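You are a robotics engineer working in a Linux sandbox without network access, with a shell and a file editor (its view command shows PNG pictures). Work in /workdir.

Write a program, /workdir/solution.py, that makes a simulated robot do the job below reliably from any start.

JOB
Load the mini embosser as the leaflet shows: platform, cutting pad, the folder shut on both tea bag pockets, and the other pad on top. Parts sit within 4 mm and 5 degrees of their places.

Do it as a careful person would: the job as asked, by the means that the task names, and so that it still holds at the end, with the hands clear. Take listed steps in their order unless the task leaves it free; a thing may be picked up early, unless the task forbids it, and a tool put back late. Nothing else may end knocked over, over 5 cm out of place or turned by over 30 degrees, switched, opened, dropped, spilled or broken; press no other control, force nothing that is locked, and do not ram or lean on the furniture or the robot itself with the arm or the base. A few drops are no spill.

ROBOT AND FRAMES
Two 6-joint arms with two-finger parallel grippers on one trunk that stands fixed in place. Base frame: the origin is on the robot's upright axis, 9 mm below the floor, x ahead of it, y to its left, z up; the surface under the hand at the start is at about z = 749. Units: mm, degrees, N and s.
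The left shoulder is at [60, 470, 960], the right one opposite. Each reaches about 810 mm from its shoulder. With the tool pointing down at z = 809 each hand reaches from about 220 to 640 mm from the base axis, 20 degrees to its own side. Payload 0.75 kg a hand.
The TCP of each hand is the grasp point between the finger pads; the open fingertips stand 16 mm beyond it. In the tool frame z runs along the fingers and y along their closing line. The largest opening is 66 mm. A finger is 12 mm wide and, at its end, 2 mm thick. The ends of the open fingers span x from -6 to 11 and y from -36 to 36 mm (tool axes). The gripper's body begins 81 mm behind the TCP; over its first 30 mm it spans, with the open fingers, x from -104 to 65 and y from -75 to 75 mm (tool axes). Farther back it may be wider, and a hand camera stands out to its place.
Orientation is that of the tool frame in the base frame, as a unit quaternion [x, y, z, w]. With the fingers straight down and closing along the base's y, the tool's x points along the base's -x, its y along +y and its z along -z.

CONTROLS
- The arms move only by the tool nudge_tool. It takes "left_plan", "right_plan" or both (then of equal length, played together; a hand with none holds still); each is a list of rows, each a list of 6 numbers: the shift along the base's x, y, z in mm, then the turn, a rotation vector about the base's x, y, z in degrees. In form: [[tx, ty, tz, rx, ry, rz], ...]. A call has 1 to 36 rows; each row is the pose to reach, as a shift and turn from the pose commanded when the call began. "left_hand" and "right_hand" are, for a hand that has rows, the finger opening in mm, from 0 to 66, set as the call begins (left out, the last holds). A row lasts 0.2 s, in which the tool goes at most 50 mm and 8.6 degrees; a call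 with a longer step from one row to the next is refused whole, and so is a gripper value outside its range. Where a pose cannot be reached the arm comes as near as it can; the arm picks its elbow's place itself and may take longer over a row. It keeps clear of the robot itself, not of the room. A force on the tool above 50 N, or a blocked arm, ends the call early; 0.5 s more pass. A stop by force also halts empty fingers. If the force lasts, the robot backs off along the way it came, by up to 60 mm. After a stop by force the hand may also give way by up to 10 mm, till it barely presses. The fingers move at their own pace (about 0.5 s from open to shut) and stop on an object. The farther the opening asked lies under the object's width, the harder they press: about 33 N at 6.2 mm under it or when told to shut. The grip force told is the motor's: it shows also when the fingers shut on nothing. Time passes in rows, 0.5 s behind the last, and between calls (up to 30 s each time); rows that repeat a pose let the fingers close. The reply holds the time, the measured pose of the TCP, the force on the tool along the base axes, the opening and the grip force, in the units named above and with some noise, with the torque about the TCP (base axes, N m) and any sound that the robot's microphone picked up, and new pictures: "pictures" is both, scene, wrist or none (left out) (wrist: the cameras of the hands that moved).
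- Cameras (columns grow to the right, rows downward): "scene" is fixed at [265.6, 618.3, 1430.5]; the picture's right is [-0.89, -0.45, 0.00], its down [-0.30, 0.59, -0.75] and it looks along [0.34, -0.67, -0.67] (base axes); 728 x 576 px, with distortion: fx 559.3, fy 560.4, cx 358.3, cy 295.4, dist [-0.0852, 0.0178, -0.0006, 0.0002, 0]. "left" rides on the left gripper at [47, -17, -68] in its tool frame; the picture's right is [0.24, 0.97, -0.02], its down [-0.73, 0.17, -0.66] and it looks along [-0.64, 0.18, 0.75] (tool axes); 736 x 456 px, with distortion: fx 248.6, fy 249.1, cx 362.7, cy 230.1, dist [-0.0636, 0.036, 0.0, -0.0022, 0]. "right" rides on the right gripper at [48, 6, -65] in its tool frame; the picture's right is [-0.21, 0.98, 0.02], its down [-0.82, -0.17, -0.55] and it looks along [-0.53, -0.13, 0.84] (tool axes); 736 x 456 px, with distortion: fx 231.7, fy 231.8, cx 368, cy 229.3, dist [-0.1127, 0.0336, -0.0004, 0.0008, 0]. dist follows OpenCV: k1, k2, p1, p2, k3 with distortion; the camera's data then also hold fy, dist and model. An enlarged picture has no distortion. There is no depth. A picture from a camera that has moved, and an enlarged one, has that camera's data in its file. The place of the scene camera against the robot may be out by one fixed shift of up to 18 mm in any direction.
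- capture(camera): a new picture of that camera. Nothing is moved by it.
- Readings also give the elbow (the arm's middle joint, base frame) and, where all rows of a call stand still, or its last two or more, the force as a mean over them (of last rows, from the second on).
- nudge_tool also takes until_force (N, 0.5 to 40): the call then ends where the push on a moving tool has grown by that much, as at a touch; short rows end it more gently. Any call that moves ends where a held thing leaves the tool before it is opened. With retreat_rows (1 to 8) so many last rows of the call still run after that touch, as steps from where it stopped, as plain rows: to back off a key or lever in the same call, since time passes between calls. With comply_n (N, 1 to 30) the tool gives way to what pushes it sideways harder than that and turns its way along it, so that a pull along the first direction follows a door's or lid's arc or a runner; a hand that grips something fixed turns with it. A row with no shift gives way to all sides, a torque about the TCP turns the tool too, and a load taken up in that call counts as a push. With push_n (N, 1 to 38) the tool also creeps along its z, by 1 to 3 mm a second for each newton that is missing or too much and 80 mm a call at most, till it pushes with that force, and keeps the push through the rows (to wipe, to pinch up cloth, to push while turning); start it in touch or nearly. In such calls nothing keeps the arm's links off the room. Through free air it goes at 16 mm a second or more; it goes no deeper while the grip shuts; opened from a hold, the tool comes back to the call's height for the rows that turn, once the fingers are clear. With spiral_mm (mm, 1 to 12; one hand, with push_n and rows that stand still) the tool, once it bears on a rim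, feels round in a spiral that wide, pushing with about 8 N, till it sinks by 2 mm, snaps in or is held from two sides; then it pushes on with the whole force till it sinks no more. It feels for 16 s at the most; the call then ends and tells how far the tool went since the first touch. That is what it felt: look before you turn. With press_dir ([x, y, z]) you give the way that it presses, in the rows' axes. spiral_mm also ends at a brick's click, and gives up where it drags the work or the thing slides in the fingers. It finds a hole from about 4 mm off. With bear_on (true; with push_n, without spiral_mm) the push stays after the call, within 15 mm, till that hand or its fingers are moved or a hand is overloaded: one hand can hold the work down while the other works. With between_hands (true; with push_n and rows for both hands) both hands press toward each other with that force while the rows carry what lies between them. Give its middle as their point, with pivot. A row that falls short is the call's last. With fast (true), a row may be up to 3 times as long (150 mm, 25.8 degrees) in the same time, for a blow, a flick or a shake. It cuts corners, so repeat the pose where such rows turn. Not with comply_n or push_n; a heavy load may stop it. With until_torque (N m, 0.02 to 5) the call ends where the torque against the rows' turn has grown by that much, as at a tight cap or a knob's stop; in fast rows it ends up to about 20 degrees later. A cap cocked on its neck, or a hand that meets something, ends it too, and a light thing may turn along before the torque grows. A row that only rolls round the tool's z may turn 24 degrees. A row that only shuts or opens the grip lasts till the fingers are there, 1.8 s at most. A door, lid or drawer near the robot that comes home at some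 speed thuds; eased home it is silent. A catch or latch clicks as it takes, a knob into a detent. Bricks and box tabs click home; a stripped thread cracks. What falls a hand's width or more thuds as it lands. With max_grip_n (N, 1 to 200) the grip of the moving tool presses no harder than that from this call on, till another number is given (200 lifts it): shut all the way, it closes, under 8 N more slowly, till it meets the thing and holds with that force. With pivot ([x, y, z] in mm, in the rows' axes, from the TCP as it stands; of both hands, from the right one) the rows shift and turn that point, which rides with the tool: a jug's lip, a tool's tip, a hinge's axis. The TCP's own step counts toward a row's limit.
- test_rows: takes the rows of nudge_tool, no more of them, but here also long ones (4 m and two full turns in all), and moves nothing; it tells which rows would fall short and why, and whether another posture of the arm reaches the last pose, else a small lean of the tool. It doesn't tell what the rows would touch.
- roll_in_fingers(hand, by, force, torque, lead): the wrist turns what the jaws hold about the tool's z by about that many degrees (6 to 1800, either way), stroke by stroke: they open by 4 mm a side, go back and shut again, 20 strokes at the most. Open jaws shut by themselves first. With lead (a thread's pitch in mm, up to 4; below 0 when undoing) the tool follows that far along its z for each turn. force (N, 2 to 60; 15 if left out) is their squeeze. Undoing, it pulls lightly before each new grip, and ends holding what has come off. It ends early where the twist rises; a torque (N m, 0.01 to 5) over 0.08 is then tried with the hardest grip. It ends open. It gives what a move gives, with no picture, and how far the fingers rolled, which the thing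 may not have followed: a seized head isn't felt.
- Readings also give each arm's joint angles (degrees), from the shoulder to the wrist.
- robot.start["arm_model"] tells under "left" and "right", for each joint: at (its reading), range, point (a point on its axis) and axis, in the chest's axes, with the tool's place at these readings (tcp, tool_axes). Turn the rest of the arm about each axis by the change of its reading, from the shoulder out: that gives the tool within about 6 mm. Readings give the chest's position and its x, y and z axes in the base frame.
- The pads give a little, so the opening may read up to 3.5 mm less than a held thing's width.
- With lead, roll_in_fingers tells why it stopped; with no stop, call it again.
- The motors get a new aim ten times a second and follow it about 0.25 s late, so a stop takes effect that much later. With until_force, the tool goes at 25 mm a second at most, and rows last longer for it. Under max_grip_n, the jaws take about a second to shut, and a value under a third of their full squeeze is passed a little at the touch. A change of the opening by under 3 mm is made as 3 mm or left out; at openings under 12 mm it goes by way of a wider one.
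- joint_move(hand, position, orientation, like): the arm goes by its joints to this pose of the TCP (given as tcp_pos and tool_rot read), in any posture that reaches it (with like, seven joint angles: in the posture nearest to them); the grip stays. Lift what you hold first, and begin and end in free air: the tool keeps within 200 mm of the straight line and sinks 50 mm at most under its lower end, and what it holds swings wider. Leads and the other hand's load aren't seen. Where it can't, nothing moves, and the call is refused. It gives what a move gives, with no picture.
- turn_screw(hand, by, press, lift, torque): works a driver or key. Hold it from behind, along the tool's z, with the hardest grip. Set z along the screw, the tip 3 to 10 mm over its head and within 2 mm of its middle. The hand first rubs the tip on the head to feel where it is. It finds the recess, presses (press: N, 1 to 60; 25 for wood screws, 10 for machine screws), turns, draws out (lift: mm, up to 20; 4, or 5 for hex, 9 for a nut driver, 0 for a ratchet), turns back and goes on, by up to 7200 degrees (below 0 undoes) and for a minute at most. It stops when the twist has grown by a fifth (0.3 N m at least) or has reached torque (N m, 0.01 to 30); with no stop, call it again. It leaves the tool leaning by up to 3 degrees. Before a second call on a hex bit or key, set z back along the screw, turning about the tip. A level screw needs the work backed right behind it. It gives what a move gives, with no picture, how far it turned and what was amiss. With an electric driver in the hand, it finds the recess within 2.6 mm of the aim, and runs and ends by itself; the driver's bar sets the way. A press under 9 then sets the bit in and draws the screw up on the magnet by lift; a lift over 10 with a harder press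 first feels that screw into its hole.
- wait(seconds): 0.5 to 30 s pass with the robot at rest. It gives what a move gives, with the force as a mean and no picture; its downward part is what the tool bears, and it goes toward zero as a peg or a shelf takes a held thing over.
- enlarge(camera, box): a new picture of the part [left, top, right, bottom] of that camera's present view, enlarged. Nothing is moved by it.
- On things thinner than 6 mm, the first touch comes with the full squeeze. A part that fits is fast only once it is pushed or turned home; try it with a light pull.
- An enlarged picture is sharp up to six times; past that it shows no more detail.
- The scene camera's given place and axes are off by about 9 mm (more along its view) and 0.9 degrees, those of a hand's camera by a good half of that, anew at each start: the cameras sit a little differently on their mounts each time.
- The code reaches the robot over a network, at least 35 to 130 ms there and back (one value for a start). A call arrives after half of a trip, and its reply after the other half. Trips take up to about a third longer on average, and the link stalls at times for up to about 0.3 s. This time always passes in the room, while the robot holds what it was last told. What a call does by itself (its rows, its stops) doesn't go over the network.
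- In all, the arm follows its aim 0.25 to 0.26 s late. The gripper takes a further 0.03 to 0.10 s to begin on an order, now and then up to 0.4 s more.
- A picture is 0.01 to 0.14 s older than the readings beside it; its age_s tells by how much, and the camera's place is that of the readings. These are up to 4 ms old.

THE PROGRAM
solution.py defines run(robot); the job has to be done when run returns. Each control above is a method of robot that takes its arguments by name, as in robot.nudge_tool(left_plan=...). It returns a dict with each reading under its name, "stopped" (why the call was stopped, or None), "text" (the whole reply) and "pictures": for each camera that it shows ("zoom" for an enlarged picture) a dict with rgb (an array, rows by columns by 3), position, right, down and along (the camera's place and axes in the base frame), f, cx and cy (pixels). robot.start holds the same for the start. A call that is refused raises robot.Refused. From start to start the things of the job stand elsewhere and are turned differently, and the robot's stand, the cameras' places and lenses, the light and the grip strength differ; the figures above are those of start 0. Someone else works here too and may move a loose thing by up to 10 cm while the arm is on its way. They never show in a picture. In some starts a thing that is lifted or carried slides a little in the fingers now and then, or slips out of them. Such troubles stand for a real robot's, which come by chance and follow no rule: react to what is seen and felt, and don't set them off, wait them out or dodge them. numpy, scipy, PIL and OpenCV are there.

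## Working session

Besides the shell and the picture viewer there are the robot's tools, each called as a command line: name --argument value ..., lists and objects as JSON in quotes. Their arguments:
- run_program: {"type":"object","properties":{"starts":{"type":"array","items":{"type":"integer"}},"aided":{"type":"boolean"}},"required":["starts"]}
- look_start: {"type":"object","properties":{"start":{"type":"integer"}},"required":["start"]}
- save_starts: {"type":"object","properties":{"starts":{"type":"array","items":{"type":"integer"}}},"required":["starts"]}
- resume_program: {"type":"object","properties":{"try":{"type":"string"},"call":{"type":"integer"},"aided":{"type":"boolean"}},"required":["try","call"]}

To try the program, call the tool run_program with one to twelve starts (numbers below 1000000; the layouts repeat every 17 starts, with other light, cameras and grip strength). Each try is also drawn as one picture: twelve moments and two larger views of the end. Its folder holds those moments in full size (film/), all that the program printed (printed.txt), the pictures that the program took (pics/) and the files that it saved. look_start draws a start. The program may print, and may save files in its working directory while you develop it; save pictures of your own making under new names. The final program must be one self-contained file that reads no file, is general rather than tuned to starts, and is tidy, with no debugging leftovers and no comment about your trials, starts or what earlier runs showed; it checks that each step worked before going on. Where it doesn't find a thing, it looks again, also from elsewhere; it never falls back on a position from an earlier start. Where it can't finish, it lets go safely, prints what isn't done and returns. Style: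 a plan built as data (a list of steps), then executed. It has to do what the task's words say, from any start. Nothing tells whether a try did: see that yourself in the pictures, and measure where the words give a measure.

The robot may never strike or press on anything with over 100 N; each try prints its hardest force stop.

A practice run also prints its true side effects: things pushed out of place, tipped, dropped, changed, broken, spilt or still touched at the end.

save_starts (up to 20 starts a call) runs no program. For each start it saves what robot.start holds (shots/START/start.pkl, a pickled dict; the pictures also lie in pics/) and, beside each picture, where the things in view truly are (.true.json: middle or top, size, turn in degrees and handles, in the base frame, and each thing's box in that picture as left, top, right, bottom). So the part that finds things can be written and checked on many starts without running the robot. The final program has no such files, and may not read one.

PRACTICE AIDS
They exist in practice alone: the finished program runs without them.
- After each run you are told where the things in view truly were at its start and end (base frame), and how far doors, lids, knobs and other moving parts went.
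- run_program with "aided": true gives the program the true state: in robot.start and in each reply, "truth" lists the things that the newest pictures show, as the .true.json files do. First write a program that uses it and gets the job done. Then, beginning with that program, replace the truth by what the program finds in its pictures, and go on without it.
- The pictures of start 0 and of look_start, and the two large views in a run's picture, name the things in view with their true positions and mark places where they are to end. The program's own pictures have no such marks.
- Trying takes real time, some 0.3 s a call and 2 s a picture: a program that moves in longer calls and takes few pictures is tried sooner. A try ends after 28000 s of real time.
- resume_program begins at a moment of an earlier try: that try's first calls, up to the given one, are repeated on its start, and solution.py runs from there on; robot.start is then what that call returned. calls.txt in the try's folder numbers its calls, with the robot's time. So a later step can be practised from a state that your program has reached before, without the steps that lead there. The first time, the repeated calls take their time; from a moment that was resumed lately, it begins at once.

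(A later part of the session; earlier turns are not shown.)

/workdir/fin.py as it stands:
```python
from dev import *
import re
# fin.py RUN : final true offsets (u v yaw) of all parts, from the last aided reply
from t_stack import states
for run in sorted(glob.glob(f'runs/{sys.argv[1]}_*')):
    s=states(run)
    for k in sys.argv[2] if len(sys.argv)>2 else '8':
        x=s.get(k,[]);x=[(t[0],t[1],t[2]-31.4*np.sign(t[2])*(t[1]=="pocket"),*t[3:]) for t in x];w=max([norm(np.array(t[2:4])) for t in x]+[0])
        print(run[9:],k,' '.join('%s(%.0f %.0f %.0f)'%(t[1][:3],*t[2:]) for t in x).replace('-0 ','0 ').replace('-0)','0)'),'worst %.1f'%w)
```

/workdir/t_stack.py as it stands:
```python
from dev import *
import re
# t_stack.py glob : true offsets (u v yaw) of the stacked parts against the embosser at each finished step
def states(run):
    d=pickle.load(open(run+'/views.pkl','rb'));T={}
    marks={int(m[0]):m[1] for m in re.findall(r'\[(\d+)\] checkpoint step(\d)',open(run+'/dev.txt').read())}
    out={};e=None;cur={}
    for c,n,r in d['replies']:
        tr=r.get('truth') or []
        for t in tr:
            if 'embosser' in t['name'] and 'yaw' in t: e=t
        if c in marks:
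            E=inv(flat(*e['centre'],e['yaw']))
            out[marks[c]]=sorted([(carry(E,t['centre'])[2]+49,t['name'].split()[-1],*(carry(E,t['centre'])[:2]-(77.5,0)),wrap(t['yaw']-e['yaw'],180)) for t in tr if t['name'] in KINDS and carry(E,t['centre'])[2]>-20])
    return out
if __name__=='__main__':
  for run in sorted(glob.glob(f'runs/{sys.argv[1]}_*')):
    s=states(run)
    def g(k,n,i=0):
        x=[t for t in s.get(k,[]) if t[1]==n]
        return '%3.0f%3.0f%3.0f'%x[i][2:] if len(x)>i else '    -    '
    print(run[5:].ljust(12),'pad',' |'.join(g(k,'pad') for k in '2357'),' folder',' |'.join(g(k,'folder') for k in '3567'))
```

run_program --starts '[140,141,142,143,144,145,147,148,149,150,151,180]' --aided true

```text
start 140: the program ran to its end; ended at 584 s after 247 calls; force stops 0; side effects: none; picture: runs/102_start140/film.png
truly, at the start (base frame, mm): mini platform middle [594.0, -383.0, 761.0], turned -80.0 degrees; mini cutting pad middle [470.0, -317.0, 766.0], turned -90.0 degrees; mini embossing folder middle [346.0, 137.0, 767.0], turned 103.0 degrees; small tea bag pocket middle [352.0, -24.0, 765.0], turned -84.0 degrees; small tea bag pocket middle [354.0, -139.0, 765.0], turned -92.0 degrees; mini cutting pad middle [367.0, -319.0, 766.0], turned -88.0 degrees; mini folder flap middle [291.0, 124.0, 767.0], turned to 180.0 degrees (shut 0.0, open 180.0); mini crank middle [515.0, -4.0, 820.0], turned to -0.0 degrees (shut 0.0, open 360.0); mini embosser middle [537.0, -33.0, 803.0], turned -89.0 degrees; grey project board middle [463.0, -97.0, 754.0], turned -89.0 degrees
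truly, at the end (base frame, mm): mini platform middle [539.0, -110.0, 791.0], turned -89.0 degrees; mini cutting pad middle [539.0, -110.0, 799.0], turned -89.0 degrees; mini embossing folder middle [537.0, -111.0, 802.0], turned -90.0 degrees; small tea bag pocket middle [538.0, -79.0, 803.0], turned -89.0 degrees; small tea bag pocket middle [540.0, -140.0, 803.0], turned -88.0 degrees; mini cutting pad middle [539.0, -111.0, 808.0], turned -89.0 degrees; mini folder flap middle [537.0, -111.0, 805.0], turned to -0.0 degrees (shut 0.0, open 180.0); grey project board middle [463.0, -97.0, 754.0], turned -89.0 degrees; mini crank middle [515.0, -4.0, 820.0], turned to -0.2 degrees (shut 0.0, open 360.0); mini embosser middle [537.0, -33.0, 803.0], turned -89.0 degrees; mini roller middle [536.0, -10.0, 773.0], turned to -0.2 degrees (shut 0.0, open 360.0); leaflet middle [769.0, -90.0, 875.0], turned -96.0 degrees
truly, parts that move: mini folder flap turns from 0 (shut) to 180 (open) degrees: 180 at the start, -0 to 180 on the way, -0 at the end; mini crank turns from 0 (shut) to 360 (open) degrees: -0 at the start, -0.2 to -0 on the way, -0.2 at the end; mini roller turns from 0 (shut) to 360 (open) degrees: -0 at the start, -0.2 to -0 on the way, -0.2 at the end

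start 141: the program ran to its end; ended at 484 s after 195 calls; force stops 0; side effects: none; picture: runs/102_start141/film.png
truly, at the start (base frame, mm): mini platform middle [443.0, -326.0, 750.0], turned -95.0 degrees; mini cutting pad middle [364.0, -317.0, 754.0], turned -93.0 degrees; mini embossing folder middle [259.0, 142.0, 756.0], turned -92.0 degrees; small tea bag pocket middle [260.0, -19.0, 753.0], turned -87.0 degrees; small tea bag pocket middle [256.0, -133.0, 753.0], turned -95.0 degrees; mini cutting pad middle [261.0, -314.0, 754.0], turned -91.0 degrees; mini crank middle [425.0, -7.0, 809.0], turned to -0.0 degrees (shut 0.0, open 360.0); mini folder flap middle [316.0, 140.0, 756.0], turned to 180.0 degrees (shut 0.0, open 180.0); mini embosser middle [445.0, -37.0, 792.0], turned -92.0 degrees; mini roller middle [445.0, -14.0, 762.0], turned to -0.0 degrees (shut 0.0, open 360.0); grey project board middle [368.0, -97.0, 743.0], turned -92.0 degrees; leaflet middle [664.0, -144.0, 863.0], turned -90.0 degrees
truly, at the end (base frame, mm): mini platform middle [442.0, -115.0, 780.0], turned -92.0 degrees; mini cutting pad middle [442.0, -114.0, 797.0], turned -91.0 degrees; mini embossing folder middle [442.0, -114.0, 790.0], turned -90.0 degrees; small tea bag pocket middle [443.0, -144.0, 792.0], turned -90.0 degrees; small tea bag pocket middle [443.0, -84.0, 792.0], turned -95.0 degrees; mini cutting pad middle [442.0, -114.0, 788.0], turned -93.0 degrees; mini folder flap middle [442.0, -114.0, 794.0], turned to -0.0 degrees (shut 0.0, open 180.0); grey project board middle [368.0, -97.0, 743.0], turned -92.0 degrees; mini crank middle [425.0, -7.0, 809.0], turned to -0.2 degrees (shut 0.0, open 360.0); mini embosser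 middle [445.0, -37.0, 792.0], turned -92.0 degrees; mini roller middle [445.0, -14.0, 762.0], turned to -0.2 degrees (shut 0.0, open 360.0); leaflet middle [664.0, -144.0, 863.0], turned -90.0 degrees
truly, parts that move: mini crank turns from 0 (shut) to 360 (open) degrees: -0 at the start, -0.2 to -0 on the way, -0.2 at the end; mini folder flap turns from 0 (shut) to 180 (open) degrees: 180 at the start, -0 to 180 on the way, -0 at the end; mini roller turns from 0 (shut) to 360 (open) degrees: -0 at the start, -0.2 to -0 on the way, -0.2 at the end

start 142: the program ran to its end; ended at 579 s after 256 calls; force stops 0; side effects: none; picture: runs/102_start142/film.png
truly, at the start (base frame, mm): mini platform middle [502.0, -410.0, 758.0], turned 81.0 degrees; mini cutting pad middle [417.0, -393.0, 763.0], turned -97.0 degrees; mini embossing folder middle [351.0, 73.0, 764.0], turned 84.0 degrees; small tea bag pocket middle [336.0, -88.0, 762.0], turned -91.0 degrees; small tea bag pocket middle [324.0, -202.0, 762.0], turned -99.0 degrees; mini cutting pad middle [315.0, -382.0, 763.0], turned -95.0 degrees; mini crank middle [501.0, -88.0, 817.0], turned to -0.0 degrees (shut 0.0, open 360.0); mini folder flap middle [295.0, 78.0, 764.0], turned to 180.0 degrees (shut 0.0, open 180.0); mini embosser middle [518.0, -120.0, 800.0], turned -96.0 degrees; mini roller middle [521.0, -97.0, 770.0], turned to -0.0 degrees (shut 0.0, open 360.0); grey project board middle [437.0, -174.0, 751.0], turned -96.0 degrees; leaflet middle [762.0, -121.0, 872.0], turned -90.0 degrees
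truly, at the end (base frame, mm): mini platform middle [510.0, -196.0, 788.0], turned -96.0 degrees; mini cutting pad middle [510.0, -197.0, 796.0], turned -96.0 degrees; mini embossing folder middle [509.0, -196.0, 799.0], turned -97.0 degrees; small tea bag pocket middle [514.0, -164.0, 800.0], turned -97.0 degrees; small tea bag pocket middle [506.0, -226.0, 800.0], turned -96.0 degrees; mini cutting pad middle [511.0, -196.0, 805.0], turned -96.0 degrees; mini folder flap middle [509.0, -196.0, 802.0], turned to -0.0 degrees (shut 0.0, open 180.0); grey project board middle [437.0, -174.0, 751.0], turned -96.0 degrees; mini crank middle [501.0, -88.0, 817.0], turned to -0.2 degrees (shut 0.0, open 360.0); mini embosser middle [518.0, -120.0, 800.0], turned -96.0 degrees; mini roller middle [521.0, -97.0, 770.0], turned to -0.2 degrees (shut 0.0, open 360.0)
truly, parts that move: mini crank turns from 0 (shut) to 360 (open) degrees: -0 at the start, -0.2 to -0 on the way, -0.2 at the end; mini folder flap turns from 0 (shut) to 180 (open) degrees: 180 at the start, -0 to 180 on the way, -0 at the end; mini roller turns from 0 (shut) to 360 (open) degrees: -0 at the start, -0.2 to -0 on the way, -0.2 at the end

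start 143: the program ran to its end; ended at 630 s after 271 calls; force stops 0; side effects: none; picture: runs/102_start143/film.png
truly, at the start (base frame, mm): mini platform middle [566.0, -318.0, 758.0], turned 80.0 degrees; mini cutting pad middle [480.0, -308.0, 763.0], turned -93.0 degrees; mini embossing folder middle [379.0, 148.0, 765.0], turned 91.0 degrees; small tea bag pocket middle [378.0, -9.0, 762.0], turned -87.0 degrees; small tea bag pocket middle [374.0, -124.0, 762.0], turned -95.0 degrees; mini cutting pad middle [377.0, -304.0, 763.0], turned -91.0 degrees; mini folder flap middle [322.0, 147.0, 765.0], turned to 180.0 degrees (shut 0.0, open 180.0); mini crank middle [543.0, 2.0, 818.0], turned to -0.0 degrees (shut 0.0, open 360.0); mini embosser middle [563.0, -28.0, 800.0], turned -92.0 degrees; mini roller middle [563.0, -6.0, 771.0], turned to -0.0 degrees (shut 0.0, open 360.0); grey project board middle [485.0, -88.0, 751.0], turned -92.0 degrees
truly, at the end (base frame, mm): mini platform middle [561.0, -106.0, 788.0], turned -92.0 degrees; mini cutting pad middle [561.0, -106.0, 796.0], turned -92.0 degrees; mini embossing folder middle [560.0, -107.0, 799.0], turned -92.0 degrees; small tea bag pocket middle [560.0, -73.0, 801.0], turned -93.0 degrees; small tea bag pocket middle [557.0, -135.0, 801.0], turned -90.0 degrees; mini cutting pad middle [560.0, -106.0, 805.0], turned -92.0 degrees; mini folder flap middle [560.0, -107.0, 803.0], turned to -0.0 degrees (shut 0.0, open 180.0); grey project board middle [485.0, -88.0, 751.0], turned -92.0 degrees; mini crank middle [543.0, 2.0, 818.0], turned to -0.3 degrees (shut 0.0, open 360.0); mini embosser middle [563.0, -28.0, 800.0], turned -92.0 degrees
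truly, parts that move: mini folder flap turns from 0 (shut) to 180 (open) degrees: 180 at the start, -0 to 180 on the way, -0 at the end; mini crank turns from 0 (shut) to 360 (open) degrees: -0 at the start, -0.3 to -0 on the way, -0.3 at the end; mini roller turns from 0 (shut) to 360 (open) degrees: -0 at the start, -0.3 to -0 on the way, -0.3 at the end

start 144: the program ran to its end; ended at 529 s after 250 calls; force stops 0; side effects: none; picture: runs/102_start144/film.png
truly, at the start (base frame, mm): mini platform middle [656.0, -372.0, 762.0], turned -68.0 degrees; mini cutting pad middle [506.0, -302.0, 767.0], turned -89.0 degrees; mini embossing folder middle [368.0, 149.0, 769.0], turned -102.0 degrees; small tea bag pocket middle [383.0, -11.0, 766.0], turned -83.0 degrees; small tea bag pocket middle [387.0, -126.0, 766.0], turned -91.0 degrees; mini cutting pad middle [403.0, -306.0, 767.0], turned -87.0 degrees; mini folder flap middle [424.0, 137.0, 769.0], turned to 180.0 degrees (shut 0.0, open 180.0); mini crank middle [546.0, 11.0, 822.0], turned to -0.0 degrees (shut 0.0, open 360.0); mini embosser middle [568.0, -18.0, 805.0], turned -88.0 degrees; mini roller middle [567.0, 5.0, 775.0], turned to -0.0 degrees (shut 0.0, open 360.0); grey project board middle [495.0, -82.0, 756.0], turned -88.0 degrees
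truly, at the end (base frame, mm): mini platform middle [571.0, -96.0, 792.0], turned -88.0 degrees; mini cutting pad middle [571.0, -95.0, 809.0], turned -88.0 degrees; mini embossing folder middle [570.0, -94.0, 803.0], turned -89.0 degrees; small tea bag pocket middle [570.0, -62.0, 805.0], turned -88.0 degrees; small tea bag pocket middle [572.0, -125.0, 805.0], turned -86.0 degrees; mini cutting pad middle [571.0, -95.0, 801.0], turned -88.0 degrees; mini folder flap middle [570.0, -94.0, 807.0], turned to -0.0 degrees (shut 0.0, open 180.0); grey project board middle [495.0, -82.0, 756.0], turned -88.0 degrees; mini crank middle [546.0, 11.0, 822.0], turned to -0.2 degrees (shut 0.0, open 360.0); mini embosser middle [568.0, -18.0, 805.0], turned -88.0 degrees; leaflet middle [809.0, -63.0, 876.0], turned -84.0 degrees
truly, parts that move: mini folder flap turns from 0 (shut) to 180 (open) degrees: 180 at the start, -0 to 180 on the way, -0 at the end; mini crank turns from 0 (shut) to 360 (open) degrees: -0 at the start, -0.2 to -0 on the way, -0.2 at the end; mini roller turns from 0 (shut) to 360 (open) degrees: -0 at the start, -0.2 to -0 on the way, -0.2 at the end

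start 145: the program ran to its end; ended at 485 s after 198 calls; force stops 0; side effects: none; picture: runs/102_start145/film.png
truly, at the start (base frame, mm): mini platform middle [518.0, -455.0, 760.0], turned -59.0 degrees; mini cutting pad middle [405.0, -338.0, 765.0], turned -97.0 degrees; mini embossing folder middle [333.0, 125.0, 767.0], turned -99.0 degrees; small tea bag pocket middle [323.0, -32.0, 764.0], turned -91.0 degrees; small tea bag pocket middle [312.0, -147.0, 764.0], turned -99.0 degrees; mini cutting pad middle [303.0, -327.0, 765.0], turned -95.0 degrees; mini crank middle [488.0, -33.0, 820.0], turned to -0.0 degrees (shut 0.0, open 360.0); mini folder flap middle [389.0, 116.0, 767.0], turned to 180.0 degrees (shut 0.0, open 180.0); mini embosser middle [506.0, -64.0, 803.0], turned -96.0 degrees; mini roller middle [508.0, -42.0, 773.0], turned to -0.0 degrees (shut 0.0, open 360.0); grey project board middle [425.0, -118.0, 754.0], turned -96.0 degrees
truly, at the end (base frame, mm): mini platform middle [498.0, -141.0, 790.0], turned -96.0 degrees; mini cutting pad middle [498.0, -141.0, 807.0], turned -96.0 degrees; mini embossing folder middle [497.0, -140.0, 801.0], turned -96.0 degrees; small tea bag pocket middle [502.0, -110.0, 803.0], turned -96.0 degrees; small tea bag pocket middle [494.0, -172.0, 803.0], turned -99.0 degrees; mini cutting pad middle [498.0, -142.0, 799.0], turned -95.0 degrees; mini folder flap middle [497.0, -140.0, 805.0], turned to -0.0 degrees (shut 0.0, open 180.0); grey project board middle [425.0, -118.0, 754.0], turned -96.0 degrees; mini crank middle [488.0, -33.0, 820.0], turned to -0.2 degrees (shut 0.0, open 360.0); mini embosser middle [506.0, -64.0, 803.0], turned -96.0 degrees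; mini roller middle [509.0, -42.0, 773.0], turned to -0.2 degrees (shut 0.0, open 360.0)
truly, parts that move: mini crank turns from 0 (shut) to 360 (open) degrees: -0 at the start, -0.2 to -0 on the way, -0.2 at the end; mini folder flap turns from 0 (shut) to 180 (open) degrees: 180 at the start, -0 to 180 on the way, -0 at the end; mini roller turns from 0 (shut) to 360 (open) degrees: -0 at the start, -0.2 to -0 on the way, -0.2 at the end

start 147: the program ran to its end; ended at 520 s after 222 calls; force stops 0; side effects: none; picture: runs/102_start147/film.png
truly, at the start (base frame, mm): mini platform middle [534.0, -356.0, 752.0], turned 89.0 degrees; mini cutting pad middle [450.0, -351.0, 757.0], turned -94.0 degrees; mini embossing folder middle [359.0, 108.0, 759.0], turned 96.0 degrees; small tea bag pocket middle [354.0, -50.0, 756.0], turned -88.0 degrees; small tea bag pocket middle [347.0, -165.0, 756.0], turned -96.0 degrees; mini cutting pad middle [347.0, -345.0, 757.0], turned -92.0 degrees; mini folder flap middle [303.0, 102.0, 759.0], turned to 180.0 degrees (shut 0.0, open 180.0); mini crank middle [519.0, -42.0, 812.0], turned to -0.0 degrees (shut 0.0, open 360.0); mini embosser middle [538.0, -73.0, 794.0], turned -93.0 degrees; mini roller middle [539.0, -50.0, 765.0], turned to -0.0 degrees (shut 0.0, open 360.0); grey project board middle [460.0, -131.0, 745.0], turned -93.0 degrees
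truly, at the end (base frame, mm): mini platform middle [533.0, -150.0, 782.0], turned -93.0 degrees; mini cutting pad middle [533.0, -149.0, 790.0], turned -93.0 degrees; mini embossing folder middle [534.0, -150.0, 793.0], turned -94.0 degrees; small tea bag pocket middle [535.0, -118.0, 795.0], turned -94.0 degrees; small tea bag pocket middle [530.0, -180.0, 795.0], turned -93.0 degrees; mini cutting pad middle [534.0, -149.0, 799.0], turned -93.0 degrees; mini folder flap middle [534.0, -150.0, 797.0], turned to -0.0 degrees (shut 0.0, open 180.0); grey project board middle [460.0, -131.0, 745.0], turned -93.0 degrees; mini crank middle [519.0, -42.0, 812.0], turned to -0.2 degrees (shut 0.0, open 360.0); mini embosser middle [538.0, -73.0, 794.0], turned -93.0 degrees; mini roller middle [539.0, -50.0, 765.0], turned to -0.2 degrees (shut 0.0, open 360.0); leaflet middle [762.0, -123.0, 866.0], turned -101.0 degrees
truly, parts that move: mini folder flap turns from 0 (shut) to 180 (open) degrees: 180 at the start, -0 to 180 on the way, -0 at the end; mini crank turns from 0 (shut) to 360 (open) degrees: -0 at the start, -0.2 to -0 on the way, -0.2 at the end; mini roller turns from 0 (shut) to 360 (open) degrees: -0 at the start, -0.2 to -0 on the way, -0.2 at the end

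start 148: the program ran to its end; ended at 520 s after 230 calls; force stops 0; side effects: none; picture: runs/102_start148/film.png
truly, at the start (base frame, mm): mini platform middle [595.0, -225.0, 763.0], turned 81.0 degrees; mini cutting pad middle [506.0, -286.0, 768.0], turned -86.0 degrees; mini embossing folder middle [349.0, 158.0, 769.0], turned -85.0 degrees; small tea bag pocket middle [368.0, -1.0, 767.0], turned -80.0 degrees; small tea bag pocket middle [378.0, -116.0, 767.0], turned -88.0 degrees; mini cutting pad middle [403.0, -294.0, 768.0], turned -84.0 degrees; mini folder flap middle [405.0, 162.0, 769.0], turned to 180.0 degrees (shut 0.0, open 180.0); mini crank middle [530.0, 29.0, 822.0], turned to -0.0 degrees (shut 0.0, open 360.0); mini embosser middle [554.0, 2.0, 805.0], turned -85.0 degrees; grey project board middle [484.0, -67.0, 756.0], turned -85.0 degrees
truly, at the end (base frame, mm): mini platform middle [560.0, -75.0, 793.0], turned -86.0 degrees; mini cutting pad middle [560.0, -77.0, 801.0], turned -85.0 degrees; mini embossing folder middle [561.0, -75.0, 804.0], turned -86.0 degrees; small tea bag pocket middle [564.0, -105.0, 806.0], turned -83.0 degrees; small tea bag pocket middle [558.0, -43.0, 806.0], turned -84.0 degrees; mini cutting pad middle [560.0, -77.0, 810.0], turned -85.0 degrees; mini folder flap middle [561.0, -75.0, 807.0], turned to -0.0 degrees (shut 0.0, open 180.0); grey project board middle [484.0, -67.0, 756.0], turned -85.0 degrees; mini crank middle [530.0, 29.0, 822.0], turned to -0.2 degrees (shut 0.0, open 360.0); mini embosser middle [553.0, 2.0, 805.0], turned -85.0 degrees; leaflet middle [787.0, -2.0, 877.0], turned -80.0 degrees
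truly, parts that move: mini folder flap turns from 0 (shut) to 180 (open) degrees: 180 at the start, -0 to 180 on the way, -0 at the end; mini crank turns from 0 (shut) to 360 (open) degrees: -0 at the start, -0.2 to -0 on the way, -0.2 at the end; mini roller turns from 0 (shut) to 360 (open) degrees: -0 at the start, -0.2 to -0 on the way, -0.2 at the end

start 149: the program ran to its end; ended at 811 s after 323 calls; force stops 0; side effects: none; picture: runs/102_start149/film.png
truly, at the start (base frame, mm): mini platform middle [577.0, -267.0, 762.0], turned 83.0 degrees; mini cutting pad middle [485.0, -269.0, 767.0], turned -94.0 degrees; mini embossing folder middle [390.0, 195.0, 769.0], turned -102.0 degrees; small tea bag pocket middle [390.0, 32.0, 766.0], turned -88.0 degrees; small tea bag pocket middle [383.0, -82.0, 766.0], turned -96.0 degrees; mini cutting pad middle [382.0, -263.0, 767.0], turned -92.0 degrees; grey project board middle [495.0, -49.0, 755.0], turned -93.0 degrees; mini folder flap middle [446.0, 183.0, 769.0], turned to 180.0 degrees (shut 0.0, open 180.0); mini crank middle [554.0, 40.0, 822.0], turned to -0.0 degrees (shut 0.0, open 360.0); mini embosser middle [573.0, 9.0, 804.0], turned -93.0 degrees; mini roller middle [575.0, 32.0, 775.0], turned to -0.0 degrees (shut 0.0, open 360.0)
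truly, at the end (base frame, mm): mini platform middle [570.0, -68.0, 792.0], turned -93.0 degrees; mini cutting pad middle [570.0, -68.0, 800.0], turned -93.0 degrees; mini embossing folder middle [569.0, -69.0, 803.0], turned -91.0 degrees; small tea bag pocket middle [570.0, -39.0, 805.0], turned -91.0 degrees; small tea bag pocket middle [569.0, -100.0, 805.0], turned -93.0 degrees; mini cutting pad middle [569.0, -70.0, 809.0], turned -93.0 degrees; mini folder flap middle [569.0, -69.0, 807.0], turned to -0.0 degrees (shut 0.0, open 180.0); grey project board middle [495.0, -49.0, 755.0], turned -93.0 degrees; mini crank middle [555.0, 40.0, 822.0], turned to -0.3 degrees (shut 0.0, open 360.0); mini embosser middle [574.0, 9.0, 804.0], turned -93.0 degrees; leaflet middle [771.0, -25.0, 876.0], turned -96.0 degrees
truly, parts that move: mini folder flap turns from 0 (shut) to 180 (open) degrees: 180 at the start, -0 to 180 on the way, -0 at the end; mini crank turns from 0 (shut) to 360 (open) degrees: -0 at the start, -0.3 to -0 on the way, -0.3 at the end; mini roller turns from 0 (shut) to 360 (open) degrees: -0 at the start, -0.3 to -0 on the way, -0.3 at the end

start 150: the program ran to its end; ended at 557 s after 225 calls; force stops 0; side effects: none; picture: runs/102_start150/film.png
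truly, at the start (base frame, mm): mini platform middle [557.0, -350.0, 751.0], turned 80.0 degrees; mini cutting pad middle [452.0, -316.0, 756.0], turned -97.0 degrees; mini embossing folder middle [378.0, 143.0, 757.0], turned 99.0 degrees; small tea bag pocket middle [370.0, -11.0, 755.0], turned -91.0 degrees; small tea bag pocket middle [358.0, -126.0, 755.0], turned -99.0 degrees; mini cutting pad middle [350.0, -306.0, 756.0], turned -95.0 degrees; mini folder flap middle [322.0, 134.0, 757.0], turned to 180.0 degrees (shut 0.0, open 180.0); mini crank middle [535.0, -11.0, 810.0], turned to -0.0 degrees (shut 0.0, open 360.0); mini embosser middle [553.0, -43.0, 793.0], turned -96.0 degrees; grey project board middle [472.0, -97.0, 744.0], turned -96.0 degrees
truly, at the end (base frame, mm): mini platform middle [545.0, -120.0, 781.0], turned -96.0 degrees; mini cutting pad middle [545.0, -120.0, 789.0], turned -95.0 degrees; mini embossing folder middle [546.0, -119.0, 792.0], turned -96.0 degrees; small tea bag pocket middle [550.0, -89.0, 793.0], turned -95.0 degrees; small tea bag pocket middle [543.0, -150.0, 793.0], turned -95.0 degrees; mini cutting pad middle [546.0, -119.0, 798.0], turned -96.0 degrees; mini folder flap middle [546.0, -119.0, 795.0], turned to -0.0 degrees (shut 0.0, open 180.0); grey project board middle [472.0, -97.0, 744.0], turned -96.0 degrees; mini crank middle [535.0, -11.0, 810.0], turned to -0.2 degrees (shut 0.0, open 360.0); mini embosser middle [553.0, -42.0, 793.0], turned -96.0 degrees; mini roller middle [555.0, -20.0, 763.0], turned to -0.2 degrees (shut 0.0, open 360.0); leaflet middle [757.0, -172.0, 865.0], turned -98.0 degrees
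truly, parts that move: mini folder flap turns from 0 (shut) to 180 (open) degrees: 180 at the start, -0 to 180 on the way, -0 at the end; mini crank turns from 0 (shut) to 360 (open) degrees: -0 at the start, -0.2 to -0 on the way, -0.2 at the end; mini roller turns from 0 (shut) to 360 (open) degrees: -0 at the start, -0.2 to -0 on the way, -0.2 at the end

start 151: the program ran to its end; ended at 653 s after 286 calls; force stops 0; side effects: none; picture: runs/102_start151/film.png
truly, at the start (base frame, mm): mini platform middle [622.0, -311.0, 757.0], turned -168.0 degrees; mini cutting pad middle [475.0, -256.0, 762.0], turned -90.0 degrees; mini embossing folder middle [347.0, 195.0, 763.0], turned 106.0 degrees; small tea bag pocket middle [358.0, 37.0, 761.0], turned -84.0 degrees; small tea bag pocket middle [360.0, -78.0, 761.0], turned -92.0 degrees; mini cutting pad middle [372.0, -258.0, 762.0], turned -88.0 degrees; mini folder flap middle [293.0, 179.0, 763.0], turned to 180.0 degrees (shut 0.0, open 180.0); mini crank middle [522.0, 56.0, 816.0], turned to -0.0 degrees (shut 0.0, open 360.0); mini embosser middle [543.0, 27.0, 799.0], turned -89.0 degrees; grey project board middle [469.0, -36.0, 750.0], turned -89.0 degrees
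truly, at the end (base frame, mm): mini platform middle [545.0, -51.0, 787.0], turned -89.0 degrees; mini cutting pad middle [545.0, -51.0, 795.0], turned -89.0 degrees; mini embossing folder middle [543.0, -49.0, 798.0], turned -89.0 degrees; small tea bag pocket middle [543.0, -19.0, 800.0], turned -88.0 degrees; small tea bag pocket middle [543.0, -81.0, 800.0], turned -88.0 degrees; mini cutting pad middle [543.0, -51.0, 804.0], turned -88.0 degrees; mini folder flap middle [543.0, -49.0, 801.0], turned to -0.0 degrees (shut 0.0, open 180.0); grey project board middle [469.0, -36.0, 750.0], turned -89.0 degrees; mini crank middle [522.0, 56.0, 816.0], turned to -0.3 degrees (shut 0.0, open 360.0); mini embosser middle [543.0, 27.0, 799.0], turned -89.0 degrees; leaflet middle [773.0, -14.0, 871.0], turned -80.0 degrees
truly, parts that move: mini folder flap turns from 0 (shut) to 180 (open) degrees: 180 at the start, -0 to 180 on the way, -0 at the end; mini crank turns from 0 (shut) to 360 (open) degrees: -0 at the start, -0.3 to -0 on the way, -0.3 at the end; mini roller turns from 0 (shut) to 360 (open) degrees: -0 at the start, -0.3 to -0 on the way, -0.3 at the end

start 180: the program ran to its end; ended at 764 s after 320 calls; force stops 0; side effects: none; picture: runs/102_start180/film.png
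truly, at the start (base frame, mm): mini platform middle [619.0, -230.0, 758.0], turned 84.0 degrees; mini cutting pad middle [526.0, -232.0, 763.0], turned -86.0 degrees; mini embossing folder middle [374.0, 210.0, 765.0], turned 86.0 degrees; small tea bag pocket middle [389.0, 52.0, 762.0], turned -80.0 degrees; small tea bag pocket middle [398.0, -62.0, 762.0], turned -88.0 degrees; mini cutting pad middle [423.0, -241.0, 763.0], turned -84.0 degrees; mini folder flap middle [317.0, 215.0, 765.0], turned to 180.0 degrees (shut 0.0, open 180.0); mini crank middle [551.0, 83.0, 818.0], turned to -0.0 degrees (shut 0.0, open 360.0); mini roller middle [572.0, 78.0, 771.0], turned to -0.0 degrees (shut 0.0, open 360.0); mini embosser middle [574.0, 55.0, 800.0], turned -85.0 degrees; grey project board middle [505.0, -13.0, 751.0], turned -85.0 degrees; leaflet middle [787.0, 131.0, 872.0], turned -90.0 degrees
truly, at the end (base frame, mm): mini platform middle [581.0, -23.0, 788.0], turned -85.0 degrees; mini cutting pad middle [581.0, -22.0, 796.0], turned -85.0 degrees; mini embossing folder middle [581.0, -23.0, 799.0], turned -86.0 degrees; small tea bag pocket middle [583.0, -52.0, 801.0], turned -82.0 degrees; small tea bag pocket middle [577.0, 10.0, 801.0], turned -83.0 degrees; mini cutting pad middle [582.0, -22.0, 805.0], turned -84.0 degrees; mini folder flap middle [581.0, -23.0, 803.0], turned to -0.0 degrees (shut 0.0, open 180.0); grey project board middle [505.0, -13.0, 751.0], turned -85.0 degrees; mini crank middle [551.0, 83.0, 818.0], turned to -0.5 degrees (shut 0.0, open 360.0); mini embosser middle [574.0, 55.0, 800.0], turned -85.0 degrees; mini roller middle [572.0, 78.0, 771.0], turned to -0.5 degrees (shut 0.0, open 360.0); leaflet middle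 [787.0, 131.0, 872.0], turned -90.0 degrees
truly, parts that move: mini folder flap turns from 0 (shut) to 180 (open) degrees: 180 at the start, -0 to 180 on the way, -0 at the end; mini crank turns from 0 (shut) to 360 (open) degrees: -0 at the start, -0.5 to -0 on the way, -0.5 at the end; mini roller turns from 0 (shut) to 360 (open) degrees: -0 at the start, -0.5 to -0 on the way, -0.5 at the end
```

```bash
cd /workdir && python3 fin.py 102 8; for d in runs/102_*; do echo "$d: $(cat $d/printed.txt | cut -c1-160 | tr '\n' '|')"; done
```

```text
start140 8 pla(0 1 0) pad(0 1 0) fol(0 -1 -1) poc(0 0 0) poc(-2 1 1) pad(1 1 0) worst 2.2
start141 8 pla(1 0 0) pad(0 0 -1) fol(0 0 2) poc(1 0 -3) poc(-2 2 2) pad(0 0 1) worst 2.6
start142 8 pla(-1 0 0) pad(0 0 0) fol(-1 -1 -1) poc(-2 1 -1) poc(-2 -1 0) pad(-1 1 0) worst 2.4
start143 8 pla(1 1 0) pad(1 1 0) fol(2 0 0) poc(-1 -1 -1) poc(-2 -2 2) pad(1 0 0) worst 2.9
start144 8 pla(1 0 0) pad(0 0 0) fol(-1 -1 -1) poc(-2 0 0) poc(-2 0 2) pad(0 0 0) worst 2.1
start145 8 pla(0 0 0) pad(1 0 1) fol(-1 -1 0) poc(0 1 0) poc(0 -1 -3) pad(0 0 0) worst 1.4
start147 8 pla(0 -1 0) pad(-1 -1 0) fol(0 0 -1) poc(-1 -1 -1) poc(-2 -2 0) pad(-1 0 0) worst 2.9
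start148 8 pla(0 0 -1) pad(2 0 0) fol(0 1 -1) poc(-1 1 1) poc(-1 2 2) pad(2 0 0) worst 2.1
start149 8 pla(0 0 0) pad(0 0 0) fol(1 -1 2) poc(2 -1 2) poc(0 1 0) pad(2 -1 0) worst 2.5
start150 8 pla(1 0 0) pad(1 0 1) fol(0 1 0) poc(1 2 1) poc(0 1 1) pad(0 1 0) worst 2.2
start151 8 pla(1 1 0) pad(1 1 0) fol(-2 -1 0) poc(0 -1 1) poc(-1 -2 1) pad(0 -1 1) worst 2.1
start180 8 pla(1 0 0) pad(0 0 0) fol(1 0 -1) poc(-1 -1 2) poc(-2 0 3) pad(0 1 1) worst 1.6
runs/102_start140: 
runs/102_start141: 
runs/102_start142: 
runs/102_start143: 
runs/102_start144: 
runs/102_start145: 
runs/102_start147: 
runs/102_start148: 
runs/102_start149: 
runs/102_start150: 
runs/102_start151: 
runs/102_start180: 
```

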